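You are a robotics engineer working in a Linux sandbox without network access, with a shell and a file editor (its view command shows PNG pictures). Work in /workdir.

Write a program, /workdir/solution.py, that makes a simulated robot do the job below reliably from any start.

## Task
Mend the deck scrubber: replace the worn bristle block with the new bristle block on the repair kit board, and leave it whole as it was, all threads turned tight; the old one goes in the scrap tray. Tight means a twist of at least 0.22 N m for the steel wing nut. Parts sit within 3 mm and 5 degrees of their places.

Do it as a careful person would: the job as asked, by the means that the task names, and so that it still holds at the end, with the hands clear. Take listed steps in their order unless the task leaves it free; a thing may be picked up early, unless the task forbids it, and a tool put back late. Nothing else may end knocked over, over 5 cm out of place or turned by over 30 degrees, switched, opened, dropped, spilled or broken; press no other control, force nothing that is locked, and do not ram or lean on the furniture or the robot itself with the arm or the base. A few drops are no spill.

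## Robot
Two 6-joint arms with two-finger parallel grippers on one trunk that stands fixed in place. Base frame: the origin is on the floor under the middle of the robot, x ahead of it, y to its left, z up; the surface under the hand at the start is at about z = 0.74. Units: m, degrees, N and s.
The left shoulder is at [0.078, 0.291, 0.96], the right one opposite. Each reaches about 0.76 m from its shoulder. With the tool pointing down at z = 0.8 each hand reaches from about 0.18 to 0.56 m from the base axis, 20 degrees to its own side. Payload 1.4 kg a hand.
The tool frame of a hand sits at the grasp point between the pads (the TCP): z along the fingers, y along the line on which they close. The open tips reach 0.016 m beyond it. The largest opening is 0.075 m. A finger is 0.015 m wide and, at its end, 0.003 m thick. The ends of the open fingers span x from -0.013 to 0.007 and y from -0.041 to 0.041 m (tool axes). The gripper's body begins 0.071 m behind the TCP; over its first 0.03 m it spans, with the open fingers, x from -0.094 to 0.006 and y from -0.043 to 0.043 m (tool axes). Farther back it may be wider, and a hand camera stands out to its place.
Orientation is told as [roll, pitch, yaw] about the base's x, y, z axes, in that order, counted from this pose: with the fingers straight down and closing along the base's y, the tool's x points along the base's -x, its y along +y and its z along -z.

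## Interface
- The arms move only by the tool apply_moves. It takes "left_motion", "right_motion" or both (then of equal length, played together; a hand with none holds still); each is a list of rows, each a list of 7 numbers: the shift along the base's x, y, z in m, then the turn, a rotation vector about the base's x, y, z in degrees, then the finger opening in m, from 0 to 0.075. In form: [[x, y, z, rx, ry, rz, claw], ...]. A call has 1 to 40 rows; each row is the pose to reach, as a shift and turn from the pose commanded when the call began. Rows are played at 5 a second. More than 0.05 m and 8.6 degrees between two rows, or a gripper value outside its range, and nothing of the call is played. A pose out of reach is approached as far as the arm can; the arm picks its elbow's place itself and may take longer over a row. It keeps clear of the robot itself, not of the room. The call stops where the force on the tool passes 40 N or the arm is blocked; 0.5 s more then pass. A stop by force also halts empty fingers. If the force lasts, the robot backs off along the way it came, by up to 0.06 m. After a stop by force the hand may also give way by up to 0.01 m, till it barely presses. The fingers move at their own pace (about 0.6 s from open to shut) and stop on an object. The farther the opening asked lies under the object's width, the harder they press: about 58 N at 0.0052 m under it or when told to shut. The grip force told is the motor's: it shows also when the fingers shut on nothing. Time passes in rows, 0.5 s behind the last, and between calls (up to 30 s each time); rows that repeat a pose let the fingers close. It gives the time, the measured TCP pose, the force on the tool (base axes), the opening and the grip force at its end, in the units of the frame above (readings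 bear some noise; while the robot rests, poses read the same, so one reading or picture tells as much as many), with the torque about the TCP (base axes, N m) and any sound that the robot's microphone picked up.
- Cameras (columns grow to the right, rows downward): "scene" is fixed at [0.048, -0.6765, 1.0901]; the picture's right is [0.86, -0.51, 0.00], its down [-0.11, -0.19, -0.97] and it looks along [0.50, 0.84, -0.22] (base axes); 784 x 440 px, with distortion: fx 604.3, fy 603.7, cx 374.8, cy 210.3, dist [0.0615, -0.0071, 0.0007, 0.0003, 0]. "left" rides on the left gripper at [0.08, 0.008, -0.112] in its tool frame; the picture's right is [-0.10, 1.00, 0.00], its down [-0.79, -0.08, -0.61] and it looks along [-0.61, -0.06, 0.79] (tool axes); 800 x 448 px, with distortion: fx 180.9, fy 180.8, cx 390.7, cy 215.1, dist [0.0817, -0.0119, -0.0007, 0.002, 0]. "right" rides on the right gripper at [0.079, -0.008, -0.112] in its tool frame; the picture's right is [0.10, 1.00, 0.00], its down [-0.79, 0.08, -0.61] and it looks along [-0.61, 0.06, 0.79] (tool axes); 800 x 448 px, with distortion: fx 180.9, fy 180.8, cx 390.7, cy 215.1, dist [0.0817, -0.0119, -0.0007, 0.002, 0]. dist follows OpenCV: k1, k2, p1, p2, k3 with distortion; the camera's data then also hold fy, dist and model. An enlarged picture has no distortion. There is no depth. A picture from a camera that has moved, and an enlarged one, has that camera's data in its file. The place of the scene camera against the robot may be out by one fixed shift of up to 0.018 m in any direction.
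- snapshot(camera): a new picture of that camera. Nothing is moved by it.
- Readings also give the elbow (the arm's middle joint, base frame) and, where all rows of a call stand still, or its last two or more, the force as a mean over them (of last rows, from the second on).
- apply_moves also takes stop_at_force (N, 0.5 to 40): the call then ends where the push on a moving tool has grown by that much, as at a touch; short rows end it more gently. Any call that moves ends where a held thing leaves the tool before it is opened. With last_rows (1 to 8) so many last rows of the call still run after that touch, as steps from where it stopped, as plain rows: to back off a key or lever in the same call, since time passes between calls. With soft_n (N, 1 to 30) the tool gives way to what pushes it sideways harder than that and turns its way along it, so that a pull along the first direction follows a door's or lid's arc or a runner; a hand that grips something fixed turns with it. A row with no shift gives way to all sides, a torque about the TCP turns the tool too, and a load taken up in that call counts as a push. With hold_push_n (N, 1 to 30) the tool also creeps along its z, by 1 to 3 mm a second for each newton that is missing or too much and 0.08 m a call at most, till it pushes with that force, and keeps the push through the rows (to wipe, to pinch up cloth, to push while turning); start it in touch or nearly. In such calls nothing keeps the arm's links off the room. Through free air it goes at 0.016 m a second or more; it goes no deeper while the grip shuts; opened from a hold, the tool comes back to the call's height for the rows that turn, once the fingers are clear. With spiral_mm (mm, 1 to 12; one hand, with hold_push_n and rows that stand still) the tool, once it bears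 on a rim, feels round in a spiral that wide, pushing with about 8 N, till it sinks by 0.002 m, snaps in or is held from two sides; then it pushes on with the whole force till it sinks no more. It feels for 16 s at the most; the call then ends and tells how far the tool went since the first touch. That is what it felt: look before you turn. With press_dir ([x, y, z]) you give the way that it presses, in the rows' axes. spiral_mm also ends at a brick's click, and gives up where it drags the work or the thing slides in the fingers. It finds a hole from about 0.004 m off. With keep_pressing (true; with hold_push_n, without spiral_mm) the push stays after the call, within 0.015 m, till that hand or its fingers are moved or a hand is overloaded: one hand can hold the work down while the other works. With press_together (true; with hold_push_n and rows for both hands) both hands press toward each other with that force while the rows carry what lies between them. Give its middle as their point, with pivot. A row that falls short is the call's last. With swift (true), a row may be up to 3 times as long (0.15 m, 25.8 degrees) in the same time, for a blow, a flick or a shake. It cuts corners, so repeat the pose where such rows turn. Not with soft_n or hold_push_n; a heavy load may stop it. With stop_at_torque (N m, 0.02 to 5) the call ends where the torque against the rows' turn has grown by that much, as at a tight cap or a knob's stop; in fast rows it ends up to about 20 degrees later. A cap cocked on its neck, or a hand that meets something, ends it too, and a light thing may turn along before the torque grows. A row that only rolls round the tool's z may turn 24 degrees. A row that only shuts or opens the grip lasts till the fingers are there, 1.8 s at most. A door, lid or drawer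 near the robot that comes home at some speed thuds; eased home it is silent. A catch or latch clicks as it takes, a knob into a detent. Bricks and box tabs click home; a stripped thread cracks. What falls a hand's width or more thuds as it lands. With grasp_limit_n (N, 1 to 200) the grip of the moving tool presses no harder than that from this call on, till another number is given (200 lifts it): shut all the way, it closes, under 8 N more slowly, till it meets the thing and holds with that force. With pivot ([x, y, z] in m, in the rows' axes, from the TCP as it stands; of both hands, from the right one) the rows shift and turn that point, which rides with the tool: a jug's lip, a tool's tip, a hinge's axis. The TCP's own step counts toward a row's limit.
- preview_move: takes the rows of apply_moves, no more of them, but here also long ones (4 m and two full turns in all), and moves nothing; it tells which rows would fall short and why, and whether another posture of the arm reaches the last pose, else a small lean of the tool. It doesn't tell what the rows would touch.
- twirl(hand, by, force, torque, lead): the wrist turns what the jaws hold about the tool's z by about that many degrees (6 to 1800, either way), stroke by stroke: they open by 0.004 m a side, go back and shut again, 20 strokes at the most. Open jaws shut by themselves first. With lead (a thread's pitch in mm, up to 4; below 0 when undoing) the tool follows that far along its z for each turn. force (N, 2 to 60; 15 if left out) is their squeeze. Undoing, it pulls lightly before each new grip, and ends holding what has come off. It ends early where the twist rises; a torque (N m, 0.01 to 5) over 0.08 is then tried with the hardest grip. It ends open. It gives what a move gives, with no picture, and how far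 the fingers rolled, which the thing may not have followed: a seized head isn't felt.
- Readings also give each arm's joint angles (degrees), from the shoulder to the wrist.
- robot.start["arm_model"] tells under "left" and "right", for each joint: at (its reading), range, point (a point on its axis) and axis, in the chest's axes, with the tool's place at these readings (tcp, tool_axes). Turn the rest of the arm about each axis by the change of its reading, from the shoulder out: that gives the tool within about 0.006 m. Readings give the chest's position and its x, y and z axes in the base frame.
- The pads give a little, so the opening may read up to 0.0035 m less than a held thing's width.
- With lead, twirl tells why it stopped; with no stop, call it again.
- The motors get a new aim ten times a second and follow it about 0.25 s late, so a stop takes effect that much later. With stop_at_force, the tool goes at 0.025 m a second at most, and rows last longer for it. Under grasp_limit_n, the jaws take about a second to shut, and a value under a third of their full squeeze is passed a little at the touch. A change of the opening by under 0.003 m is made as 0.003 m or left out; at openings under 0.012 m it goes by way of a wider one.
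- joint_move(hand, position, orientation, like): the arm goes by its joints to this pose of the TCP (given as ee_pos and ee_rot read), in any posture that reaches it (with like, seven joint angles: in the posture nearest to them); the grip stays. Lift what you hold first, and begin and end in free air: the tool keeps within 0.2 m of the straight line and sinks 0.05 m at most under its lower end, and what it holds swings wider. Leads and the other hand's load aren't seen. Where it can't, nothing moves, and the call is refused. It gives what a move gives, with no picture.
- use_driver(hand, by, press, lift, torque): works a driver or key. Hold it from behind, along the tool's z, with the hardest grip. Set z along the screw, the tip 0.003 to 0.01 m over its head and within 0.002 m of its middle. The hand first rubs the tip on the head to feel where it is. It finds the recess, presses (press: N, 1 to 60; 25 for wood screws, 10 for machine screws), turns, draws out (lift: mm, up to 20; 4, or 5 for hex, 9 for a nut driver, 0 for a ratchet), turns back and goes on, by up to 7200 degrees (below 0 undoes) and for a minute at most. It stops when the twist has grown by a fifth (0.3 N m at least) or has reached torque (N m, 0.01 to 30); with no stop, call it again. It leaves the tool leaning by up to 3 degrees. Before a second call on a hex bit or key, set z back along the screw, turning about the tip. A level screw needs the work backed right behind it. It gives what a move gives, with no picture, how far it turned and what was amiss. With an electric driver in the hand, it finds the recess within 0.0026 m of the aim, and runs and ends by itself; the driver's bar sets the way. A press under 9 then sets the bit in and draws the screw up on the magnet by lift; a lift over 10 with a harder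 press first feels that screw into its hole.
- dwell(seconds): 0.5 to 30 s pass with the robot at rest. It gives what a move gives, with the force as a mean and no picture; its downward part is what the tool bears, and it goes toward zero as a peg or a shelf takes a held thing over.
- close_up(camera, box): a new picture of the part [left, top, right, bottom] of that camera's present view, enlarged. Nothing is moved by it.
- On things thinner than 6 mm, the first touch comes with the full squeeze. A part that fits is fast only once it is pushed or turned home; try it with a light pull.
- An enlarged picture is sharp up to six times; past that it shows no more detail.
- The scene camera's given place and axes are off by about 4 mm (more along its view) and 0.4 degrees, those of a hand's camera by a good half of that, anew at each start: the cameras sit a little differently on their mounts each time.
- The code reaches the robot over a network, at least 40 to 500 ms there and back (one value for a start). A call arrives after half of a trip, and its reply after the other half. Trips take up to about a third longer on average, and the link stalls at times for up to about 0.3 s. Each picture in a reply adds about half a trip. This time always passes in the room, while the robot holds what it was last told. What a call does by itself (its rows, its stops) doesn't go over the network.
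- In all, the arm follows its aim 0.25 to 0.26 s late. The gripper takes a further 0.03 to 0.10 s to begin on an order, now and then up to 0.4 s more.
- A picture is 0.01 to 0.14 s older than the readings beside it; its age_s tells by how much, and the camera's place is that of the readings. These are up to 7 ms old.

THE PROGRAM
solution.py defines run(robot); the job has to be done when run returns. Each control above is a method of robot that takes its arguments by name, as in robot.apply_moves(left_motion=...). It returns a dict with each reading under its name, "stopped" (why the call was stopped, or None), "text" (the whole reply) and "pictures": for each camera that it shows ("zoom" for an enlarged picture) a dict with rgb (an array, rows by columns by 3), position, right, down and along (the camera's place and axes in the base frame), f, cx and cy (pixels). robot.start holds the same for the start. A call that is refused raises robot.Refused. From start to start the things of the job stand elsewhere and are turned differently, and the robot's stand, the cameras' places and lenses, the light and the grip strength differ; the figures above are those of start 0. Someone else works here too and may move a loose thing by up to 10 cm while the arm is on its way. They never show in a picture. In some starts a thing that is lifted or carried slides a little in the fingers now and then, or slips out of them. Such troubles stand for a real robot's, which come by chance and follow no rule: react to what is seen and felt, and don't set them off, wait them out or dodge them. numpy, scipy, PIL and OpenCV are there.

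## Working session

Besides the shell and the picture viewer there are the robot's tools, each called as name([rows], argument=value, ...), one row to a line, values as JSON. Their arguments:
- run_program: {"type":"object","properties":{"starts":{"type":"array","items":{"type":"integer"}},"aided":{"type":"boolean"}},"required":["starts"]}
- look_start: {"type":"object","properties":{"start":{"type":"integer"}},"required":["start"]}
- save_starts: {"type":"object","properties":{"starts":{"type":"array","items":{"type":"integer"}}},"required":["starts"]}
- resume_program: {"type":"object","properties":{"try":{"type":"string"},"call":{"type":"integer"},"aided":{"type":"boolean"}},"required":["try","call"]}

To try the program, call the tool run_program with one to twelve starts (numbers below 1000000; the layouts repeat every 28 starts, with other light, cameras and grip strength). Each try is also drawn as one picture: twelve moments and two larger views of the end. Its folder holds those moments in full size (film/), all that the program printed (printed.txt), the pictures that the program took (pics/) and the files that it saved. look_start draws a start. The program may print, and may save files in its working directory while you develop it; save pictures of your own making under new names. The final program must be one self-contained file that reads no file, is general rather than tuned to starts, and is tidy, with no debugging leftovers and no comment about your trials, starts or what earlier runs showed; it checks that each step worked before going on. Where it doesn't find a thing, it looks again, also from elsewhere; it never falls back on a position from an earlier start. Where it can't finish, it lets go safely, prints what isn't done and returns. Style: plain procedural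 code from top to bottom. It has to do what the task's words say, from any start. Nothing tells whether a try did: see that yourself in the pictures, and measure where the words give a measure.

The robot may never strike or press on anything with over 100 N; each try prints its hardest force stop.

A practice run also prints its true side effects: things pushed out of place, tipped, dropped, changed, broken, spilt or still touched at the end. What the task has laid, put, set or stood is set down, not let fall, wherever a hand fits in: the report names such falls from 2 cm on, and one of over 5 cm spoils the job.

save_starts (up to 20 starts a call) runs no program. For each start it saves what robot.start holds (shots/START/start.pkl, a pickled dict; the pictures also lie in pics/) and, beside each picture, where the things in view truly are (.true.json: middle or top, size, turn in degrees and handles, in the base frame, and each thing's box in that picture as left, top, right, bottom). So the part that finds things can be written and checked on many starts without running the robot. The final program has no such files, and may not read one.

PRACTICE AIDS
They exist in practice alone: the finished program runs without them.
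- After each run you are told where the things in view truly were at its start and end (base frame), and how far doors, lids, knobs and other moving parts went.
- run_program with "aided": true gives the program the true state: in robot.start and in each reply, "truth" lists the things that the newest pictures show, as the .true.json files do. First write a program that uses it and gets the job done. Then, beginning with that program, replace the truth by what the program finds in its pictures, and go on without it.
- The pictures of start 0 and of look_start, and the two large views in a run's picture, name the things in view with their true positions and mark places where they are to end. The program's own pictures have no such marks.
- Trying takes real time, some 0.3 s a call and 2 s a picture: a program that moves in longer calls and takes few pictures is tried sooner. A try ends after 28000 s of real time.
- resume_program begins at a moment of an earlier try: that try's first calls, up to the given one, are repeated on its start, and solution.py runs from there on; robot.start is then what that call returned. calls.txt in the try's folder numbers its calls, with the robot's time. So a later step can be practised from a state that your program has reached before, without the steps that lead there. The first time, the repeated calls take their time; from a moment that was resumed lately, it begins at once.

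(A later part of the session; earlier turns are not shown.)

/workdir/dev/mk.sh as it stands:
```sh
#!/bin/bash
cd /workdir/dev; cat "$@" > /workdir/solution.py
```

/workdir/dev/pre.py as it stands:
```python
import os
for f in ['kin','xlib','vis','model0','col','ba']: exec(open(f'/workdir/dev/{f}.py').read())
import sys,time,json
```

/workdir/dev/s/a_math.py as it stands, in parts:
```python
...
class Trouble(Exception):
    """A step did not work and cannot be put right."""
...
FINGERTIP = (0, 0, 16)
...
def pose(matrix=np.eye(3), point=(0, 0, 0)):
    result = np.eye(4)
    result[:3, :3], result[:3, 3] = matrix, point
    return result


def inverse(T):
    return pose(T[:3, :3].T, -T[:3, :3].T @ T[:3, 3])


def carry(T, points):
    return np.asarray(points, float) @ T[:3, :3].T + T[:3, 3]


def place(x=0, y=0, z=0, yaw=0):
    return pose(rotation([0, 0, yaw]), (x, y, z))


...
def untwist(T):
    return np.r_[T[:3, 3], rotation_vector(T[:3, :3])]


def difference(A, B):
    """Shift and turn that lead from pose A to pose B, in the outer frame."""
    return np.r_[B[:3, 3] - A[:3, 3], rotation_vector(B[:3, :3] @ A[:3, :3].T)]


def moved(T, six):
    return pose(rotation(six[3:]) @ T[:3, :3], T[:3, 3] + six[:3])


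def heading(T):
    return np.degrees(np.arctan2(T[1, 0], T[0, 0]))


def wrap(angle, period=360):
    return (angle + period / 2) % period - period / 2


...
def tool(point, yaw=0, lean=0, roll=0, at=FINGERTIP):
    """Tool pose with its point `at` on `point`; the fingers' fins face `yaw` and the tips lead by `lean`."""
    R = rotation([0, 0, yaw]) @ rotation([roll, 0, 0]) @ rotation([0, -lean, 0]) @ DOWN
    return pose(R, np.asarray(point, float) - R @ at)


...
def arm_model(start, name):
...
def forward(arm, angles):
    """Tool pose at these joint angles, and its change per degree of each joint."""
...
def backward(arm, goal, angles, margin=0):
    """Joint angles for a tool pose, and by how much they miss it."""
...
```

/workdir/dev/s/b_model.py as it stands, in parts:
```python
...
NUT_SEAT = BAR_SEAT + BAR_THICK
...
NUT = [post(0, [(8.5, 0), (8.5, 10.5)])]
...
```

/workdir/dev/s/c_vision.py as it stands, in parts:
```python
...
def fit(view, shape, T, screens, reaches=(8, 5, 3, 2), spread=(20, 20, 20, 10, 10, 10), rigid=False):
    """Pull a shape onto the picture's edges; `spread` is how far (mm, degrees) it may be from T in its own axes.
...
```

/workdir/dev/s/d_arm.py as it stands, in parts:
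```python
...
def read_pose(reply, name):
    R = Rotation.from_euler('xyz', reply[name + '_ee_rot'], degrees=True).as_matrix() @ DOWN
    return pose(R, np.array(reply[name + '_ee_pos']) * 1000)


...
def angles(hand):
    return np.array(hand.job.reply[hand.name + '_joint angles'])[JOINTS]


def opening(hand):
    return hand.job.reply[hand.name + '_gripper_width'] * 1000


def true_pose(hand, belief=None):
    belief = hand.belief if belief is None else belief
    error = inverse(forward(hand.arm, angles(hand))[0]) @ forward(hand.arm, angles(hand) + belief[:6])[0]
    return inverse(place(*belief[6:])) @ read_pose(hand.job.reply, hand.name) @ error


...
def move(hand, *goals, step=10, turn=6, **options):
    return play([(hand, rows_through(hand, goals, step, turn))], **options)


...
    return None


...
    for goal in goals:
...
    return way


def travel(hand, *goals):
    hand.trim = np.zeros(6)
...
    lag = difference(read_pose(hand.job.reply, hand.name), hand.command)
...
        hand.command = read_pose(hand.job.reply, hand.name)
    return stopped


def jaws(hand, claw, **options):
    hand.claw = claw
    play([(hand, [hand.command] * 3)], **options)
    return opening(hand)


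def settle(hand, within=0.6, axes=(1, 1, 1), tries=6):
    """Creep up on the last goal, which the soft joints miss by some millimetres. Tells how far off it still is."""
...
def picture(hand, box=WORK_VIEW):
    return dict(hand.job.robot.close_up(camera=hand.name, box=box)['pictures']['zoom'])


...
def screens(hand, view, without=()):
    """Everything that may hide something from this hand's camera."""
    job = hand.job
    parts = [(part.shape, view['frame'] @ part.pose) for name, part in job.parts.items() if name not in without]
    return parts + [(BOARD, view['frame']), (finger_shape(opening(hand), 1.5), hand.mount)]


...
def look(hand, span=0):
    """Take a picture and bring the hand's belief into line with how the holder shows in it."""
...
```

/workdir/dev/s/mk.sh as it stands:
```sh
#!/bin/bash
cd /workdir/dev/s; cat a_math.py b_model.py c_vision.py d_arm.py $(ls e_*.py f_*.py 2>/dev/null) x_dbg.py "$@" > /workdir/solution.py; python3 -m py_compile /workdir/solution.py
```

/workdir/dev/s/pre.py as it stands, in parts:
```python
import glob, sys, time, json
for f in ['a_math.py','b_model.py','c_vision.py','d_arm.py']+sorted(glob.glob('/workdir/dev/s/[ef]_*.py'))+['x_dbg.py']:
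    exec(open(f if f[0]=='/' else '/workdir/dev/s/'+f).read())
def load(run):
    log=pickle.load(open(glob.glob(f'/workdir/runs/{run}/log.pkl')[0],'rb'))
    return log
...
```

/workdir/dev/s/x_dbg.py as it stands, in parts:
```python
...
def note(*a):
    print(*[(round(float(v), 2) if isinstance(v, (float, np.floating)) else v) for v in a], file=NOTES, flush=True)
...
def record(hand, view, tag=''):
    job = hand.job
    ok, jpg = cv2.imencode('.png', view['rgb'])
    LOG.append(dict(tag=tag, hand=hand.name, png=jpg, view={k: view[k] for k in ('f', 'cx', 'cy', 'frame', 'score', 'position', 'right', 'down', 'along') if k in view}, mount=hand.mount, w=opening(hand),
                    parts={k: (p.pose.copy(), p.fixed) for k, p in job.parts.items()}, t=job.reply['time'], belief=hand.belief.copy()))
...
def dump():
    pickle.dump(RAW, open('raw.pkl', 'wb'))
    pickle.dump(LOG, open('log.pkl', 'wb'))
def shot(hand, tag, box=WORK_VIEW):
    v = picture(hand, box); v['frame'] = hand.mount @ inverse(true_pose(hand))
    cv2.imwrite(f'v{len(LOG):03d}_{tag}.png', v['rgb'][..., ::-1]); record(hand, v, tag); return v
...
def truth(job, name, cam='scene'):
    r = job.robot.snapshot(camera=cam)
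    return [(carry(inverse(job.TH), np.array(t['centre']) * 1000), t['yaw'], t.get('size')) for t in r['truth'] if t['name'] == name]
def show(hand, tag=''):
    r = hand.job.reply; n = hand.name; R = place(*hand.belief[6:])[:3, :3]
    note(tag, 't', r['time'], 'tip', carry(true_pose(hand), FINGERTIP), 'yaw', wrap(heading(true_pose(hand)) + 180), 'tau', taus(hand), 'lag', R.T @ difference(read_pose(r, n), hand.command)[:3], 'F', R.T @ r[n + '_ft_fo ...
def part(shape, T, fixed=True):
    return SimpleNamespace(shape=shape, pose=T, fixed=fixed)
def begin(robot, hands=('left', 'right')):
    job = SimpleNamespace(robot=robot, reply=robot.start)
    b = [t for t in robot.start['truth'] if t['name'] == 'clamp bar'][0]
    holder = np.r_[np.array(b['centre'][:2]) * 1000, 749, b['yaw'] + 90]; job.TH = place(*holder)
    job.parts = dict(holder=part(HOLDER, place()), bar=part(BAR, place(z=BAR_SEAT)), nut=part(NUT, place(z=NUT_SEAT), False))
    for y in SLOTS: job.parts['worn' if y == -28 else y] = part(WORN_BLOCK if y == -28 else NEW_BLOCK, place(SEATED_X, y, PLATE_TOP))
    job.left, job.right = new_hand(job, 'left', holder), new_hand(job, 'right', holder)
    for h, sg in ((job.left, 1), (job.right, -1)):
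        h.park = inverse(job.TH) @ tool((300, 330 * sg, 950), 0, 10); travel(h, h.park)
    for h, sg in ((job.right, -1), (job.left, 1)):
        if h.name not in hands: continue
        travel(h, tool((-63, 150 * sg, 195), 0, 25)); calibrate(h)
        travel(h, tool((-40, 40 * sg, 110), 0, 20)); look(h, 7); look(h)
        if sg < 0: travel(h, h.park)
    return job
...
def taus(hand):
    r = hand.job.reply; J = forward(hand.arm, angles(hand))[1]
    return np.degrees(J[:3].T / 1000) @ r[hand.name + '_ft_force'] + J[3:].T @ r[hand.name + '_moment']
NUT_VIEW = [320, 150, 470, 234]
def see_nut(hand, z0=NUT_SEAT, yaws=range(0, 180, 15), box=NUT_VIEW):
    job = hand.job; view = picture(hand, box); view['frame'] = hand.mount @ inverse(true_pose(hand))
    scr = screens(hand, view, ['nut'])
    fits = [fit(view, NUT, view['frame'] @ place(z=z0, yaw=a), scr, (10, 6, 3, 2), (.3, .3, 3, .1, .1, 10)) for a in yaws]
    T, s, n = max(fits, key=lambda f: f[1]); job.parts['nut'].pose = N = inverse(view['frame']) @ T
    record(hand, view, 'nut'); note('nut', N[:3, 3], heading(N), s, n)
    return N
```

```bash
cd /workdir/dev/s; python3 - <<'EOF'
s=open('d_arm.py').read()
old=s[s.index('def travel(hand, *goals):'):s.index('def jaws(')]
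new='''def posture(hand, goal, margin=2):
    """Joint angles that put the tool on this goal, or None if it is out of reach."""
    for roll in (0, -90, 90):
        joints, miss = backward(hand.arm, place(*hand.belief[6:]) @ goal, np.r_[hand.arm.rest[:5], roll], margin)
        if miss < 0.5:
            return joints
    return None


def way_to(hand, goals):
    """Poses that take the fingertips straight through the goals, with the wrist turning the way round that it can."""
    frame, joints, last, way = inverse(place(*hand.belief[6:])), angles(hand) + hand.belief[:6], true_pose(hand), []
    for goal in goals:
        aim = posture(hand, goal, 0)
        if aim is None:
            raise Trouble('a place is out of reach of the %s hand' % hand.name)
        count = int(np.abs(aim - joints).max() // 30) + 1
        for share in np.arange(1, count) / count:
            R = (frame @ forward(hand.arm, joints + share * (aim - joints))[0])[:3, :3]
            way.append(pose(R, (1 - share) * carry(last, FINGERTIP) + share * carry(goal, FINGERTIP) - R @ FINGERTIP))
        way.append(goal)
        joints, last = aim, goal
    return way


def travel(hand, *goals):
    hand.trim = np.zeros(6)
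    stopped = move(hand, *way_to(hand, goals), step=35, turn=8)
    lag = difference(read_pose(hand.job.reply, hand.name), hand.command)
    if np.linalg.norm(lag[:3]) > 12 or np.linalg.norm(lag[3:]) > 4:
        note('RESYNC', lag, hand.job.reply['text'][-300:])
        hand.command = read_pose(hand.job.reply, hand.name)
    return stopped


'''
open('d_arm.py','w').write(s.replace(old,new))
EOF
cat > t5.py <<'EOF'
exec(open('/workdir/dev/s/pre.py').read())
for st,hold in ((0,(476,50,749,0)),(3,(443,18,749,45))):
    s=pickle.load(open(f'/workdir/shots/{st}/start.pkl','rb'))
    for name in ('left','right'):
        h=SimpleNamespace(arm=arm_model(s,name),belief=np.r_[np.zeros(6),hold])
        for lean in (-5,0,5,10,15,30,40):
            for z in (40,75):
                G=lambda a: place(yaw=a)@tool((-14 if lean<30 else 0,0,z),0,lean)
                ok=[a for a in range(-130,131,2) if posture(h,G(a),1) is not None]
                runs=[(a) for a in ok if a-2 not in ok or a+2 not in ok]
                print(st,name,lean,z,runs)
EOF
python3 t5.py
```

```text
0 left -5 40 [-130, -66, 4, 90]
0 left -5 75 [-130, -82, 20, 90]
0 left 0 40 [-130, 88]
0 left 0 75 [-130, 88]
0 left 5 40 [-130, 86]
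0 left 5 75 [-130, 86]
0 left 10 40 [-130, 84]
0 left 10 75 [-130, 84]
0 left 15 40 [-130, 82]
0 left 15 75 [-130, 82]
0 left 30 40 [-130, 76]
0 left 30 75 [-130, 70]
0 left 40 40 [-128, 66]
0 left 40 75 [-124, 62]
0 right -5 40 [-80, -68]
0 right -5 75 [-80, -76]
0 right 0 40 []
0 right 0 75 []
0 right 5 40 []
0 right 5 75 []
0 right 10 40 [24, 56]
0 right 10 75 []
0 right 15 40 [-26, 106]
0 right 15 75 [-12, 92]
0 right 30 40 [-36, 118]
0 right 30 75 [-32, 112]
0 right 40 40 [-38, 118]
0 right 40 75 [-36, 116]
3 left -5 40 [-130, 40]
3 left -5 75 [-130, -116, -48, 40]
3 left 0 40 [-130, 38]
3 left 0 75 [-130, 38]
3 left 5 40 [-130, 36]
3 left 5 75 [-130, 36]
3 left 10 40 [-130, 34]
3 left 10 75 [-130, 34]
3 left 15 40 [-130, 32]
3 left 15 75 [-130, 32]
3 left 30 40 [-130, 26]
3 left 30 75 [-130, 22]
3 left 40 40 [-130, 18]
3 left 40 75 [-130, 14]
3 right -5 40 [-126, -60, 50, 116]
3 right -5 75 [-126, -72, 62, 116]
3 right 0 40 [-124, 114]
3 right 0 75 [-124, -44, 34, 114]
3 right 5 40 [-122, 112]
3 right 5 75 [-122, 112]
3 right 10 40 [-120, 110]
3 right 10 75 [-120, 110]
3 right 15 40 [-118, 108]
3 right 15 75 [-118, 106]
3 right 30 40 [-106, 96]
3 right 30 75 [-100, 90]
3 right 40 40 [-98, 88]
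3 right 40 75 [-96, 86]
```

```bash
cd /workdir/dev/s; cat > e10.py <<'EOF'
HUB = lambda z, a: place(yaw=a) @ tool((-2, 0, z + 2), 0, 40, at=(6.3, 0, 16))
WING = lambda z, a: place(yaw=a) @ tool((-14, 0, z + 12), 0, 5)
def sweep(L, G, angles):
    out = []; job = L.job
    for a in angles:
        move(L, G(a)); out.append('%d:%.0f/%.2f/%.1f' % (a, wrap(heading(true_pose(L)) + 180), job.reply[L.name + '_moment'][2], opening(L)))
        if job.reply['stopped']: note(job.reply['stopped'][:80]); break
        if job.reply.get('sound'): out.append(str(job.reply['sound']))
    note(' '.join(out)); return a
def run(robot):
    job = begin(robot, ('left',)); L = job.left
    travel(L, WING(60, -90)); look(L); turned = 0; last = -90; tw = -90
    for k in range(26):
        t = truth(job, 'steel wing nut', 'left')[0]; w = wrap(t[1] + 8, 180) - 8
        turned += (t[1] - tw + 20) % 360 - 20; tw = t[1]
        zn = NUT_SEAT + turned / 360 * 1.25; note(k, t[0], t[1], 'turned', turned, 'zn', zn, 't', job.reply['time'])
        job.parts['nut'].pose = place(z=zn, yaw=w + 90)
        low = turned < 400
        if low and -65 < w < 0:
            jaws(L, 22); travel(L, HUB(zn + 24, w)); look(L); settle(L, 1); look(L)
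            move(L, HUB(zn, w), step=4); settle(L, 1, tries=2); jaws(L, 0); show(L, 'hub')
            a = sweep(L, lambda a: HUB(zn, a), [a for a in list(range(-50, -10, 6)) + [0, 15, 30] if a > w])
            jaws(L, 22); move(L, HUB(zn + 40, a))
        else:
            end = -57 if low and w < -65 else 86
            L.claw = 10; travel(L, WING(zn + 22, w)); look(L); settle(L, 1)
            move(L, WING(zn, w), step=4); settle(L, 1, tries=2); jaws(L, 0); show(L, 'wing')
            a = sweep(L, lambda a: WING(zn, a), [a for a in (-75, -57, -45, -35, -20, 0, 20, 35, 45, 55, 70, 86) if w < a <= end])
            if turned > 700: shot(L, 'end', NUT_VIEW)
            jaws(L, 10); move(L, WING(zn + 22, a))
    note(truth(job, 'steel wing nut', 'left')[0])
    dump()
EOF
./mk.sh e10.py
```

```text
(no output)
```

run_program(starts=[0], aided=true)

```text
start 0: the program ran to its end; ended at 814 s after 588 calls; force stops 0; side effects: none; picture: runs/021_start0/film.png
truly, at the start (base frame, m): bristle block middle [0.51, 0.134, 0.787], turned -90.0 degrees; bristle block middle [0.51, 0.078, 0.787], turned -90.0 degrees; bristle block middle [0.542, -0.215, 0.775], turned 134.0 degrees; bristle block middle [0.51, -0.034, 0.787], turned -90.0 degrees; clamp bar middle [0.476, 0.05, 0.772], turned -90.0 degrees; steel wing nut middle [0.476, 0.05, 0.788], turned -90.0 degrees; worn bristle block middle [0.51, 0.022, 0.778], turned -90.0 degrees; scrap top [0.505, 0.285, 0.753], turned -90.0 degrees; scrubber holder middle [0.497, 0.05, 0.769], turned -90.0 degrees; repair kit board middle [0.49, 0.05, 0.747], turned -90.0 degrees; scrap tray middle [0.505, 0.285, 0.763], turned -90.0 degrees
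truly, at the end (base frame, m): bristle block middle [0.509, 0.133, 0.787], turned -89.0 degrees; bristle block middle [0.509, 0.078, 0.787], turned -90.0 degrees; bristle block middle [0.543, -0.216, 0.775], turned 134.0 degrees; bristle block middle [0.51, -0.035, 0.787], turned -90.0 degrees; clamp bar middle [0.476, 0.05, 0.772], turned -90.0 degrees; steel wing nut middle [0.476, 0.049, 0.795], turned -94.0 degrees; worn bristle block middle [0.51, 0.02, 0.778], turned -89.0 degrees; scrap top [0.505, 0.284, 0.753], turned -90.0 degrees; scrubber holder middle [0.498, 0.049, 0.769], turned -90.0 degrees; repair kit board middle [0.49, 0.049, 0.747], turned -90.0 degrees; scrap tray middle [0.505, 0.284, 0.763], turned -90.0 degrees; blue work t-shirt middle [0.457, -0.553, 0.784], its own corners (two of the hem, then the upper outer ends) [[0.466, -0.647, 0.743], [0.439, -0.543, 0.742], [0.586, -0.634, 0.752], [0.398, -0.622, 0.741]], the middle of its top edge [0.49, -0.443, 0.745], 12% lying open
```

```bash
cd /workdir; cat runs/021_start0/notes.txt | grep -v ^look | sed -e 's/tau \[[^]]*\]//' | cut -c1-300
```

```text
mount left [-3.15 -1.19  2.    0.17 -0.01 -0.14] 0.3
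0 [ 0.  0. 39.] -90.0 turned 0.0 zn 28.45 t 12.7
wing t 21.6 tip [ 0.   13.33 41.07] yaw -90.07  lag [ 0.62  0.29 -0.93] F [-4.64  3.58  0.3 ] M [0.   0.   0.02] w 2.6 57.8  
-75:-76/-0.10/2.6 -57:-58/-0.06/2.6
1 [ 0.  0. 39.] -58.0 turned 32.0 zn 28.56 t 27.3
hub t 41.6 tip [ 0.2  -2.23 33.9 ] yaw -57.63  lag [ 2.22 -0.4   0.31] F [-5.32  1.94  0.9 ] M [-0.04 -0.16 -0.03] w 15.4 57.5  
-50:-51/-0.06/15.4 -44:-45/-0.30/15.4 -38:-40/-0.24/15.4 -32:-34/-0.27/15.4 -26:-28/-0.41/15.4 -20:-23/-0.73/15.7 -14:-20/-1.36/16.0 0:-1/-0.14/15.7 15:14/-0.12/15.7 30:29/-0.09/15.7
2 [ 0.  0. 39.] 9.0 turned 99.0 zn 28.79 t 56.4
wing t 68.9 tip [-13.58  -2.58  41.21] yaw 8.98  lag [-0.69 -0.21 -1.42] F [ 2.62 -1.77  3.5 ] M [ 0.17  0.07 -0.01] w 2.6 57.4  
20:20/-0.07/2.6 35:34/-0.13/2.6 45:44/-0.16/2.6 55:54/-0.11/2.6 70:69/-0.09/2.6 86:85/-0.11/2.6
3 [ 0.  0. 40.] 86.0 turned 176.0 zn 29.06 t 80.0
wing t 94.5 tip [ 2.9  13.58 40.93] yaw -94.06  lag [-0.87  0.64 -0.69] F [ 6.31 -3.49  1.2 ] M [0.12 0.23 0.02] w 2.9 57.7  
-75:-76/-0.11/2.9 -57:-58/-0.09/2.6
4 [ 0.  0. 40.] 123.0 turned 213.0 zn 29.19 t 100.6
hub t 113.8 tip [ 0.57 -2.63 35.26] yaw -56.88  lag [ 2.11  0.15 -0.56] F [-4.09  1.32  1.1 ] M [-0.07 -0.04 -0.02] w 15.4 58.3  
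-50:-51/-0.11/15.4 -44:-45/-0.25/15.4 -38:-40/-0.26/15.4 -32:-34/-0.29/15.4 -26:-28/-0.28/15.4 -20:-23/-0.59/15.7 -14:-18/-0.38/15.7 0:-1/-0.13/15.7 15:13/-0.14/15.7 30:28/-0.08/15.7
5 [ 0.  0. 40.] -172.0 turned 278.0 zn 29.42 t 128.4
wing t 139.3 tip [-14.61  -1.96  40.28] yaw 8.17  lag [0.83 0.22 0.01] F [ 5.06 -3.85  1.3 ] M [ 0.21 -0.03 -0.02] w 2.9 58.1  
20:19/-0.11/2.9 35:34/-0.07/2.9 45:44/-0.12/2.9 55:54/-0.07/2.9 70:69/-0.09/2.9 86:85/-0.09/2.9
6 [ 0.  0. 40.] -94.0 turned 356.0 zn 29.69 t 150.1
wing t 168.2 tip [ 1.16 13.44 43.04] yaw -94.06  lag [ 1.21  1.96 -2.04] F [ 1.99 -1.62  2.1 ] M [-0.08  0.15  0.03] w 2.6 58.2  
-75:-76/-0.05/2.6 -57:-58/-0.04/2.6
7 [ 0.  0. 40.] -57.0 turned 393.0 zn 29.81 t 174.4
hub t 187.7 tip [ 0.63 -2.95 36.21] yaw -56.65  lag [ 1.68  0.2  -0.05] F [-1.69  1.21  2.1 ] M [-0.01  0.01 -0.01] w 15.4 58.0  
-50:-50/-0.11/15.4 -44:-45/-0.19/15.4 -38:-40/-0.33/15.4 -32:-34/-0.30/15.4 -26:-28/-0.31/15.4 -20:-23/-0.49/15.7 -14:-16/-0.21/15.7 0:-1/-0.10/15.7 15:14/-0.09/15.7 30:29/-0.13/15.7
8 [ 0.  0. 41.] 8.0 turned 458.0 zn 30.04 t 201.8
wing t 209.6 tip [-14.06  -2.27  42.82] yaw 7.75  lag [ 0.19 -0.5  -0.91] F [ 2.99 -0.45  2.8 ] M [ 0.01 -0.06 -0.03] w 2.6 57.7  
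20:19/-0.05/2.6 35:35/-0.12/2.6 45:44/-0.12/2.6 55:54/-0.05/2.6 70:69/-0.08/2.6 86:86/-0.08/2.6
9 [ 0.  0. 41.] 86.0 turned 536.0 zn 30.31 t 221.1
wing t 234.1 tip [ 1.41 13.81 42.87] yaw -93.95  lag [ 0.72  0.11 -1.19] F [ 1.67 -1.14  0.9 ] M [0.   0.03 0.01] w 2.6 58.2  
-75:-76/-0.11/2.6 -57:-58/-0.06/2.6 -45:-46/-0.16/2.6 -35:-39/-0.49/2.9 -20:-21/-0.08/2.6 0:-1/-0.07/2.6 20:19/-0.07/2.6 35:34/-0.07/2.6 45:44/-0.13/2.6 55:54/-0.09/2.6 70:69/-0.05/2.6 86:85/-0.09/2.6
10 [ 0. -1. 41.] -95.0 turned 715.0 zn 30.93 t 254.0
wing t 269.3 tip [ 1.3  12.77 43.14] yaw -95.1  lag [ 0.77  0.86 -0.65] F [-5.    4.23  0.1 ] M [-0.04 -0.04 -0.02] w 2.6 57.8  
-75:-76/-0.07/2.6 -57:-58/-0.07/2.6 -45:-46/-0.16/2.6 -35:-36/-0.08/2.6 -20:-21/-0.08/2.6 0:-1/-0.08/2.6 20:19/-0.08/2.6 35:34/-0.08/2.6 45:44/-0.04/2.6 55:54/-0.08/2.6 70:69/-0.09/2.6 86:85/-0.09/2.6
11 [ 0. -1. 42.] 86.0 turned 896.0 zn 31.56 t 289.2
wing t 304.6 tip [ 0.74 14.43 44.06] yaw -94.38  lag [ 1.12 -0.41 -2.23] F [-3.17  0.74  2.2 ] M [-0.05 -0.02  0.04] w 2.6 57.9  
-75:-76/-0.08/2.6 -57:-58/-0.10/2.6 -45:-46/-0.10/2.6 -35:-36/-0.05/2.6 -20:-21/-0.10/2.6 0:-1/-0.05/2.6 20:19/-0.10/2.6 35:34/-0.09/2.6 45:44/-0.10/2.6 55:54/-0.04/2.6 70:69/-0.07/2.6 86:85/-0.06/2.6
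12 [ 0. -1. 43.] -95.0 turned 1075.0 zn 32.18 t 324.6
wing t 338.1 tip [ 0.52 13.12 45.26] yaw -95.06  lag [ 1.69  0.02 -1.14] F [ 2.75 -0.88  1.8 ] M [-0.02 -0.02  0.  ] w 2.6 57.4  
-75:-76/-0.11/2.6 -57:-58/-0.08/2.6 -45:-46/-0.07/2.6 -35:-36/-0.13/2.6 -20:-21/-0.09/2.6 0:-1/-0.07/2.6 20:19/-0.10/2.6 35:34/-0.04/2.6 45:44/-0.11/2.6 55:54/-0.12/2.6 70:69/-0.10/2.6 86:85/-0.12/2.6
13 [ 0. -1. 43.] 85.0 turned 1255.0 zn 32.81 t 358.3
wing t 371.6 tip [ 0.77 14.01 44.6 ] yaw -94.97  lag [ 1.39 -0.78 -0.73] F [-5.26  5.17  0.1 ] M [-0.09 -0.09  0.01] w 2.6 57.9  
-75:-76/-0.05/2.6 -57:-58/-0.10/2.6 -45:-46/-0.09/2.6 -35:-36/-0.11/2.6 -20:-21/-0.07/2.6 0:-1/-0.07/2.6 20:19/-0.12/2.6 35:34/-0.09/2.6 45:44/-0.11/2.6 55:54/-0.13/2.6 70:69/-0.08/2.6 86:85/-0.06/2.6
14 [ 0. -1. 44.] -95.0 turned 1435.0 zn 33.43 t 391.6
wing t 405.8 tip [ 1.35 14.64 46.03] yaw -95.13  lag [ 0.17 -1.72 -1.59] F [-7.21  4.68  0.5 ] M [ 0.03 -0.1  -0.03] w 2.6 58.2  
-75:-76/-0.06/2.6 -57:-58/-0.09/2.6 -45:-46/-0.07/2.6 -35:-36/-0.08/2.6 -20:-21/-0.07/2.6 0:-1/-0.10/2.6 20:19/-0.07/2.6 35:34/-0.08/2.6 45:44/-0.07/2.6 55:54/-0.04/2.6 70:69/-0.12/2.6 86:85/-0.08/2.6
15 [ 0. -1. 45.] 86.0 turned 1616.0 zn 34.06 t 426.2
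wing t 439.6 tip [ 0.63 14.47 46.91] yaw -93.77  lag [ 0.87 -0.8  -1.4 ] F [ 0.09 -0.21  1.6 ] M [-0.07 -0.01 -0.03] w 2.6 58.0  
-75:-76/-0.08/2.6 -57:-58/-0.03/2.6 -45:-46/-0.07/2.6 -35:-36/-0.10/2.6 -20:-21/-0.09/2.6 0:-1/-0.06/2.6 20:19/-0.05/2.6 35:34/-0.02/2.6 45:44/-0.11/2.6 55:54/-0.09/2.6 70:69/-0.10/2.6 86:85/-0.11/2.6
16 [ 0. -1. 45.] -95.0 turned 1795.0 zn 34.68 t 459.3
wing t 474.5 tip [ 1.53 14.11 47.18] yaw -94.91  lag [ 0.44 -1.32 -0.66] F [-7.3   4.98  0.7 ] M [ 0.01 -0.11 -0.02] w 2.6 58.3  
-75:-76/-0.05/2.6 -57:-58/-0.09/2.6 -45:-46/-0.05/2.6 -35:-36/-0.07/2.6 -20:-21/-0.09/2.6 0:-1/-0.09/2.6 20:19/-0.09/2.6 35:34/-0.09/2.6 45:44/-0.08/2.6 55:54/-0.09/2.6 70:69/-0.10/2.6 86:85/-0.07/2.6
17 [ 0. -1. 46.] 86.0 turned 1976.0 zn 35.31 t 494.1
wing t 509.6 tip [ 0.91 14.35 48.12] yaw -94.03  lag [ 1.28  0.12 -1.04] F [ 0.59 -1.74  1.2 ] M [-0.   -0.03  0.02] w 2.6 58.1  
-75:-76/-0.09/2.6 -57:-58/-0.12/2.6 -45:-46/-0.09/2.6 -35:-36/-0.10/2.6 -20:-21/-0.10/2.6 0:-1/-0.06/2.6 20:19/-0.09/2.6 35:34/-0.10/2.6 45:44/-0.14/2.6 55:54/-0.06/2.6 70:69/-0.05/2.6 86:85/-0.04/2.6
18 [ 0. -1. 46.] -94.0 turned 2156.0 zn 35.94 t 530.0
wing t 543.3 tip [ 0.7  14.45 48.47] yaw -93.99  lag [ 0.86 -1.27 -0.6 ] F [ 4.88 -2.01  2.  ] M [0.04 0.02 0.  ] w 2.6 57.7  
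-75:-76/-0.05/2.6 -57:-58/-0.05/2.6 -45:-46/-0.06/2.6 -35:-36/-0.06/2.6 -20:-21/-0.06/2.6 0:-1/-0.06/2.6 20:19/-0.08/2.6 35:34/-0.06/2.6 45:44/-0.08/2.6 55:54/-0.03/2.6 70:69/-0.04/2.6 86:85/-0.05/2.6
19 [ 0. -1. 46.] 86.0 turned 2336.0 zn 36.56 t 563.0
wing t 577.1 tip [ 0.25 12.71 49.49] yaw -94.25  lag [ 2.06  0.34 -0.33] F [-5.19  3.53  0.7 ] M [-0.01 -0.01  0.05] w 2.6 57.7  
-75:-76/-0.05/2.6 -57:-58/-0.02/2.6 -45:-46/-0.05/2.6 -35:-36/-0.08/2.6 -20:-21/-0.04/2.6 0:-1/-0.01/2.6 20:19/-0.03/2.6 35:34/-0.03/2.6 45:44/-0.04/2.6 55:54/-0.10/2.6 70:69/-0.07/2.6 86:85/-0.06/2.6
20 [ 0. -1. 46.] -94.0 turned 2516.0 zn 37.19 t 596.8
wing t 614.7 tip [ 1.23 14.05 49.62] yaw -94.02  lag [ 1.95 -0.26  0.27] F [-5.28  3.74  0.2 ] M [-0.05 -0.01 -0.02] w 2.6 58.1  
-75:-76/-0.04/2.6 -57:-58/-0.05/2.6 -45:-45/-0.05/2.6 -35:-36/-0.03/2.6 -20:-21/-0.08/2.6 0:-1/-0.02/2.6 20:19/-0.09/2.6 35:34/-0.03/2.6 45:44/-0.05/2.6 55:54/-0.02/2.6 70:69/-0.06/2.6 86:85/-0.02/2.6
21 [ 0. -1. 46.] 86.0 turned 2696.0 zn 37.81 t 635.3
wing t 652.4 tip [ 1.21 14.18 50.1 ] yaw -94.39  lag [ 1.15 -0.69  0.06] F [ 1.52 -1.4   1.  ] M [-0.05  0.01  0.04] w 2.6 57.8  
-75:-76/0.00/2.6 -57:-58/-0.04/2.6 -45:-46/-0.02/2.6 -35:-36/-0.04/2.6 -20:-21/-0.02/2.6 0:-1/-0.05/2.6 20:19/-0.08/2.6 35:34/-0.03/2.6 45:44/-0.08/2.6 55:54/-0.10/2.6 70:69/-0.07/2.6 86:85/-0.07/2.6
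22 [ 0. -1. 46.] -94.0 turned 2876.0 zn 38.44 t 672.6
wing t 685.9 tip [ 0.9  13.9  49.71] yaw -94.1  lag [ 0.85 -0.03  0.46] F [ 0.77 -0.45  1.  ] M [-0.01  0.03  0.06] w 2.6 57.9  
-75:-75/-0.07/2.6 -57:-58/-0.06/2.6 -45:-46/-0.01/2.6 -35:-36/-0.05/2.6 -20:-21/-0.06/2.6 0:-1/-0.04/2.6 20:19/-0.05/2.6 35:34/-0.06/2.6 45:44/-0.05/2.6 55:54/-0.06/2.6 70:69/-0.06/2.6 86:85/-0.09/2.6
23 [ 0. -1. 46.] 86.0 turned 3056.0 zn 39.06 t 706.0
wing t 722.5 tip [ 1.16 13.08 51.03] yaw -94.28  lag [0.72 0.38 1.19] F [-4.61  3.1   0.6 ] M [-0.04  0.03  0.05] w 2.6 58.0  
-75:-76/-0.05/2.6 -57:-58/-0.06/2.6 -45:-46/-0.07/2.6 -35:-36/-0.02/2.6 -20:-21/-0.10/2.6 0:-1/-0.02/2.6 20:19/-0.05/2.6 35:34/-0.05/2.6 45:44/-0.04/2.6 55:54/-0.05/2.6 70:69/-0.05/2.6 86:85/-0.06/2.6
24 [ 0. -1. 46.] -94.0 turned 3236.0 zn 39.69 t 742.8
wing t 759.7 tip [ 1.8  13.95 50.9 ] yaw -94.17  lag [0.92 0.16 1.51] F [ 3.45 -2.52  2.7 ] M [-0.    0.09  0.  ] w 2.6 57.7  
-75:-75/-0.05/2.6 -57:-58/-0.06/2.6 -45:-45/-0.06/2.6 -35:-36/-0.07/2.6 -20:-21/-0.03/2.6 0:-1/-0.03/2.6 20:20/-0.06/2.6 35:34/-0.05/2.6 45:44/-0.01/2.6 55:54/-0.09/2.6 70:70/-0.03/2.6 86:86/-0.06/2.6
25 [ 0. -1. 46.] 86.0 turned 3416.0 zn 40.31 t 779.9
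wing t 793.9 tip [ 2.17 14.7  52.22] yaw -94.06  lag [ 0.65 -1.15  1.18] F [ 0.83 -1.15  0.9 ] M [-0.01  0.    0.04] w 2.6 58.1  
-75:-76/-0.06/2.6 -57:-58/-0.08/2.6 -45:-46/-0.07/2.6 -35:-35/-0.07/2.6 -20:-21/-0.06/2.6 0:-1/-0.04/2.6 20:19/-0.05/2.6 35:34/-0.04/2.6 45:44/-0.08/2.6 55:54/-0.06/2.6 70:70/-0.09/2.6 86:85/-0.04/2.6
(array([ 0., -1., 46.]), -94.0, [0.04, 0.017, 0.021])
```

```bash
cd /workdir; head -12 runs/021_start0/calls.txt | cut -c1-150; grep -n "" runs/021_start0/calls.txt | sed -n '425,450p' | cut -c1-120; cat > dev/s/t6.py <<'EOF'
exec(open('/workdir/dev/s/pre.py').read())
for st in range(28):
    t=json.load(open(glob.glob(f'/workdir/shots/{st}/pics/*scene*.true.json')[0]))['things']
    b=[x for x in t if x['name']=='clamp bar'][0]; H=place(*np.array(b['centre'][:2])*1000,749,b['yaw']+90)
    n=[x for x in t if x['name']=='bristle block' and x['centre'][2]<0.78]
    s=pickle.load(open(f'/workdir/shots/{st}/start.pkl','rb'))
    o=[(x['name'],carry(inverse(H),np.array(x['centre'])*1000).round()) for x in t if 'centre' in x and x['name'] not in('bristle block','clamp bar','steel wing nut','worn bristle block','scrubber holder','repair kit board','scrap tray')]
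    print(st,H[:2,3],b['yaw']+90,[(carry(inverse(H),np.array(x['centre'])*1000).round(),'yaw',round(wrap(x['yaw']+90-heading(H))),x['centre']) for x in n],o,s['chest position'])
EOF
python3 dev/s/t6.py
```

```text
1 1.9 s apply_moves
2 3.9 s apply_moves
3 5.7 s apply_moves
4 5.9 s close_up
5 7.8 s apply_moves
6 8.1 s close_up
7 9.0 s close_up
8 12.7 s apply_moves
9 13.0 s close_up
10 13.8 s snapshot
11 15.4 s apply_moves
12 15.6 s close_up
425:425 588.2 s apply_moves
426:426 589.4 s apply_moves
427:427 590.5 s apply_moves
428:428 591.9 s apply_moves
429:429 593.3 s apply_moves
430:430 593.5 s close_up
431:431 595.5 s apply_moves
432:432 596.8 s apply_moves
433:433 597.1 s snapshot
434:434 602.8 s apply_moves
435:435 603.0 s close_up
436:436 604.6 s apply_moves
437:437 605.6 s apply_moves
438:438 606.5 s apply_moves
439:439 607.5 s apply_moves
440:440 608.5 s apply_moves
441:441 609.5 s apply_moves
442:442 611.4 s apply_moves
443:443 612.4 s apply_moves
444:444 613.4 s apply_moves
445:445 614.7 s apply_moves
446:446 616.3 s apply_moves
447:447 617.8 s apply_moves
448:448 619.1 s apply_moves
449:449 620.3 s apply_moves
450:450 621.7 s apply_moves
0 [476.  50.] 0.0 [(array([  66., -265.,   26.]), 'yaw', -136, [0.542, -0.215, 0.775])] [] [0.0001, -0.0001, 0.96]
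1 [476.  50.] 0.0 [(array([ -39., -218.,   26.]), 'yaw', -96, [0.437, -0.168, 0.775])] [('blue work t-shirt', array([ -19., -603.,   35.]))] [-0.0001, -0.0, 0.9599]
2 [476.  50.] 0.0 [(array([   1., -210.,   26.]), 'yaw', 44, [0.477, -0.16, 0.775])] [] [-0.0001, -0.0, 0.9598]
3 [443.  18.] 45.0 [(array([  -1., -256.,   26.]), 'yaw', 47, [0.623, -0.164, 0.775])] [] [0.0002, 0.0, 0.96]
4 [443.  18.] 45.0 [(array([   1., -213.,   26.]), 'yaw', -145, [0.594, -0.132, 0.775])] [] [0.0, 0.0, 0.9599]
5 [443.  18.] 45.0 [(array([ -11., -206.,   26.]), 'yaw', -40, [0.581, -0.135, 0.775])] [] [0.0, -0.0, 0.9598]
6 [476.  50.] 0.0 [(array([  93., -229.,   26.]), 'yaw', -134, [0.569, -0.179, 0.775])] [] [0.0001, -0.0, 0.96]
7 [476.  50.] 0.0 [(array([  78., -195.,   26.]), 'yaw', 142, [0.554, -0.145, 0.775])] [] [-0.0, -0.0001, 0.96]
8 [476.  50.] 0.0 [(array([  75., -190.,   26.]), 'yaw', 12, [0.551, -0.14, 0.775])] [] [0.0002, 0.0001, 0.9599]
9 [443.  18.] 45.0 [(array([ -16., -197.,   26.]), 'yaw', -112, [0.571, -0.132, 0.775])] [] [0.0001, 0.0001, 0.96]
10 [476.  50.] 0.0 [(array([  91., -270.,   26.]), 'yaw', -175, [0.567, -0.22, 0.775])] [] [0.0001, 0.0001, 0.96]
11 [443.  18.] 45.0 [(array([  10., -273.,   26.]), 'yaw', -22, [0.643, -0.168, 0.775])] [] [0.0001, -0.0001, 0.96]
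12 [476.  50.] 0.0 [(array([  42., -251.,   26.]), 'yaw', -155, [0.518, -0.201, 0.775])] [] [0.0002, 0.0002, 0.9601]
13 [476.  50.] 0.0 [(array([ 110., -232.,   26.]), 'yaw', -146, [0.586, -0.182, 0.775])] [] [-0.0001, -0.0001, 0.9599]
14 [476.  50.] 0.0 [(array([  83., -249.,   26.]), 'yaw', -98, [0.559, -0.199, 0.775])] [] [-0.0, 0.0001, 0.9601]
15 [476.  50.] 0.0 [(array([ 113., -231.,   26.]), 'yaw', 122, [0.589, -0.181, 0.775])] [] [0.0001, 0.0, 0.9601]
16 [476.  50.] 0.0 [(array([  90., -235.,   26.]), 'yaw', 141, [0.566, -0.185, 0.775])] [] [-0.0001, 0.0, 0.96]
17 [443.  18.] 45.0 [(array([ -13., -219.,   26.]), 'yaw', 35, [0.589, -0.146, 0.775])] [] [0.0, -0.0, 0.9601]
18 [476.  50.] 0.0 [(array([  19., -248.,   26.]), 'yaw', 168, [0.495, -0.198, 0.775])] [] [0.0001, -0.0, 0.9599]
19 [476.  50.] 0.0 [(array([ 111., -232.,   26.]), 'yaw', 152, [0.587, -0.182, 0.775])] [('blue work t-shirt', array([ -19., -603.,   35.]))] [0.0001, -0.0, 0.96]
20 [443.  18.] 45.0 [(array([ -24., -177.,   26.]), 'yaw', -91, [0.551, -0.124, 0.775])] [] [-0.0, 0.0001, 0.9599]
21 [476.  50.] 0.0 [(array([  86., -274.,   26.]), 'yaw', 145, [0.562, -0.224, 0.775])] [] [0.0001, 0.0, 0.9599]
22 [476.  50.] 0.0 [(array([ -27., -250.,   26.]), 'yaw', -146, [0.449, -0.2, 0.775])] [] [-0.0, -0.0001, 0.9599]
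23 [476.  50.] 0.0 [(array([  77., -202.,   26.]), 'yaw', -85, [0.553, -0.152, 0.775])] [('blue work t-shirt', array([ -19., -603.,   35.]))] [0.0001, 0.0001, 0.96]
24 [443.  18.] 45.0 [(array([ -16., -182.,   26.]), 'yaw', -105, [0.56, -0.122, 0.775])] [] [0.0001, 0.0001, 0.9601]
25 [476.  50.] 0.0 [(array([  73., -238.,   26.]), 'yaw', 164, [0.549, -0.188, 0.775])] [] [0.0, 0.0001, 0.9599]
26 [476.  50.] 0.0 [(array([  51., -266.,   26.]), 'yaw', 52, [0.527, -0.216, 0.775])] [] [-0.0, -0.0001, 0.96]
27 [476.  50.] 0.0 [(array([  89., -171.,   26.]), 'yaw', -168, [0.565, -0.121, 0.775])] [('blue work t-shirt', array([ -19., -603.,   35.]))] [-0.0001, -0.0001, 0.9601]
```

```bash
cd /workdir/dev/s; python3 - <<'EOF'
s=open('x_dbg.py').read()
s=s.replace("""    job = SimpleNamespace(robot=robot, reply=robot.start)
    b = [t for t in robot.start['truth'] if t['name'] == 'clamp bar'][0]
""","""    job = SimpleNamespace(robot=Counting(robot), reply=dict(robot.start))
    if 'arm_model' not in job.reply: job.reply['arm_model'] = pickle.load(open('/workdir/shots/0/start.pkl', 'rb'))['arm_model']
    b = [t for t in job.robot.snapshot(camera='scene')['truth'] if t['name'] == 'clamp bar'][0]
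""")
s=s.replace("""        h.park = inverse(job.TH) @ tool((300, 330 * sg, 950), 0, 10); travel(h, h.park)""","""        h.park = inverse(job.TH) @ tool((300, 330 * sg, 950), 0, 10); travel(h, moved(true_pose(h), np.r_[0, 0, max(0, 130 - true_pose(h)[2, 3]), 0, 0, 0]), h.park); jaws(h, 75)""")
s=s.replace("def begin(robot","""CALLS = [0]
class Counting:
    def __init__(self, robot): self.r = robot; self.Refused = robot.Refused; self.start = robot.start
    def __getattr__(self, name):
        def call(**k):
            CALLS[0] += 1
            return getattr(self.r, name)(**k)
        return call
def checkpoint(job, tag):
    robot, reply = job.robot, job.reply; job.robot = None; job.reply = {k: v for k, v in reply.items() if k != 'pictures'}
    pickle.dump((job, CALLS[0]), open(f'cp_{tag}.pkl', 'wb')); job.robot, job.reply = robot, reply
    note('CHECKPOINT', tag, 'call', CALLS[0], 't', reply['time'])
def restore(robot, run, tag):
    job, CALLS[0] = pickle.load(open(f'/workdir/runs/{run}/cp_{tag}.pkl', 'rb')); job.robot = Counting(robot)
    note('restored', job.reply['time'], robot.start['time']); return job
def sweep(L, G, angles):
    out = []; job = L.job
    for a in angles:
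        move(L, G(a)); out.append('%d:%.0f/%.2f/%.1f' % (a, wrap(heading(true_pose(L)) + 180), job.reply[L.name + '_moment'][2], opening(L)))
        if job.reply['stopped']: note(job.reply['stopped'][:80]); break
        if job.reply.get('sound'): out.append(str(job.reply['sound']))
    note(' '.join(out)); return a
def tru(job, name, cam):
    r = job.robot.snapshot(camera=cam)
    return [(carry(inverse(job.TH), np.array(t['centre']) * 1000), t['yaw'], t.get('tilt')) for t in r['truth'] if t['name'] == name]
def begin(robot""")
s=s.replace("'tau', taus(hand), ","")
open('x_dbg.py','w').write(s)
EOF
cat > e11.py <<'EOF'
WING = lambda z, a: place(yaw=a) @ tool((-14, 0, z + 12), 0, 5)
def in_hand(hand, name, shape, guess, spread, box=NUT_VIEW):
    job = hand.job; view = picture(hand, box); view['frame'] = hand.mount @ inverse(true_pose(hand))
    T, s, n = fit(view, shape, hand.mount @ guess, screens(hand, view, [name]), (10, 6, 3, 2), spread)
    held = inverse(hand.mount) @ T; job.parts[name].pose = true_pose(hand) @ held; record(hand, view, name)
    note('held', untwist(inverse(guess) @ held), s, n); return held
def run(robot):
    CALLS[0] = 432
    job = begin(robot); L = job.left; zn = 35.5; w = -94
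    job.parts['nut'].pose = place(z=zn, yaw=w + 90)
    L.claw = 10; travel(L, WING(zn + 40, w)); look(L); move(L, WING(zn + 22, w)); look(L); settle(L, 1); see_nut(L, zn)
    move(L, WING(zn, w), step=4); settle(L, 1, tries=2); jaws(L, 0); show(L, 'wing')
    sweep(L, lambda a: WING(zn, a), [-60, -30, 0]); look(L)
    held = in_hand(L, 'nut', NUT, inverse(true_pose(L)) @ place(z=zn, yaw=90), (.3, 3, 3, 3, .5, .5))
    checkpoint(job, 'pinched')
    for dz in (3, 6, 12):
        move(L, WING(zn + dz, 0), step=2); show(L, 'lift'); note(tru(job, 'steel wing nut', 'left'), tru(job, 'scrubber holder', 'left'))
    held = in_hand(L, 'nut', NUT, held, (.3, 3, 3, 3, .5, .5))
    job.held = held; checkpoint(job, 'lifted')
    N = lambda x, y, z, a: place(x, y, z, a + 90) @ inverse(held)
    move(L, N(-20, 0, 50, 0)); look(L); move(L, N(0, 0, 44, 0)); look(L); settle(L, .5); look(L); settle(L, .5); look(L); show(L, 'over')
    note(tru(job, 'steel wing nut', 'left'))
    for z in (41, 39, 37, 35.5, 34):
        move(L, N(0, 0, z, 0), step=1); show(L, 'down %.1f' % z); note((true_pose(L) @ held)[:3, 3], tru(job, 'steel wing nut', 'left'))
    held = in_hand(L, 'nut', NUT, held, (.3, 3, 3, 3, .5, .5))
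    sweep(L, lambda a: N(0, 0, 34.5, a), [-20, -40, -60, -80, -94]); jaws(L, 10); move(L, WING(zn + 22, -94))
    checkpoint(job, 'placed')
    for k in range(5):
        t = tru(job, 'steel wing nut', 'left')[0]; note(t); zn = t[0][2] - 10.5; w = wrap(t[1], 180) % 180
        job.parts['nut'].pose = place(z=zn, yaw=w + 90)
        travel(L, WING(zn + 22, w)); look(L); settle(L, 1)
        move(L, WING(zn, w), step=4); settle(L, 1, tries=2); jaws(L, 0); show(L, 'wing')
        a = sweep(L, lambda a: WING(zn - .5, a), [60, 30, 0, -30, -60, -94]); jaws(L, 10); move(L, WING(zn + 22, a))
    note(tru(job, 'steel wing nut', 'left')); checkpoint(job, 'end')
    dump()
EOF
./mk.sh e11.py
```

```text
(no output)
```

resume_program(try="021_start0", call=432, aided=true)

```text
start 0: the program crashed; ended at 718 s after 100 calls; force stops 0; side effects: none; picture: runs/022_start0/film.png
truly, at the start (base frame, m): bristle block middle [0.51, 0.134, 0.787], turned -90.0 degrees; bristle block middle [0.51, 0.078, 0.787], turned -90.0 degrees; bristle block middle [0.542, -0.215, 0.775], turned 134.0 degrees; bristle block middle [0.51, -0.034, 0.787], turned -90.0 degrees; clamp bar middle [0.476, 0.05, 0.772], turned -90.0 degrees; steel wing nut middle [0.476, 0.05, 0.788], turned -90.0 degrees; worn bristle block middle [0.51, 0.022, 0.778], turned -90.0 degrees; scrap top [0.505, 0.285, 0.753], turned -90.0 degrees; scrubber holder middle [0.497, 0.05, 0.769], turned -90.0 degrees; repair kit board middle [0.49, 0.05, 0.747], turned -90.0 degrees; scrap tray middle [0.505, 0.285, 0.763], turned -90.0 degrees
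truly, at the end (base frame, m): bristle block middle [0.509, 0.133, 0.787], turned -90.0 degrees; bristle block middle [0.51, 0.078, 0.787], turned -90.0 degrees; bristle block middle [0.543, -0.215, 0.775], turned 134.0 degrees; bristle block middle [0.511, -0.035, 0.787], turned -90.0 degrees; clamp bar middle [0.477, 0.049, 0.772], turned -89.0 degrees; steel wing nut middle [0.476, 0.049, 0.794], turned 88.0 degrees; worn bristle block middle [0.51, 0.021, 0.778], turned -89.0 degrees; scrap top [0.505, 0.285, 0.753], turned -90.0 degrees; scrubber holder middle [0.498, 0.049, 0.769], turned -90.0 degrees; repair kit board middle [0.49, 0.05, 0.747], turned -90.0 degrees; scrap tray middle [0.505, 0.285, 0.763], turned -90.0 degrees; blue work t-shirt middle [0.457, -0.553, 0.784], its own corners (two of the hem, then the upper outer ends) [[0.466, -0.647, 0.743], [0.439, -0.543, 0.742], [0.586, -0.634, 0.752], [0.398, -0.622, 0.741]], the middle of its top edge [0.49, -0.443, 0.745], 12% lying open
Traceback (most recent call last):
  File "solution.py", line 670, in run
    travel(L, WING(zn + 22, w)); look(L); settle(L, 1)
    ~~~~~~^^^^^^^^^^^^^^^^^^^^^
  File "solution.py", line 454, in travel
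    stopped = move(hand, *way_to(hand, goals), step=35, turn=8)
                          ~~~~~~^^^^^^^^^^^^^
  File "solution.py", line 442, in way_to
    raise Trouble('a place is out of reach of the %s hand' % hand.name)
<run_path>.Trouble: a place is out of reach of the left hand
```

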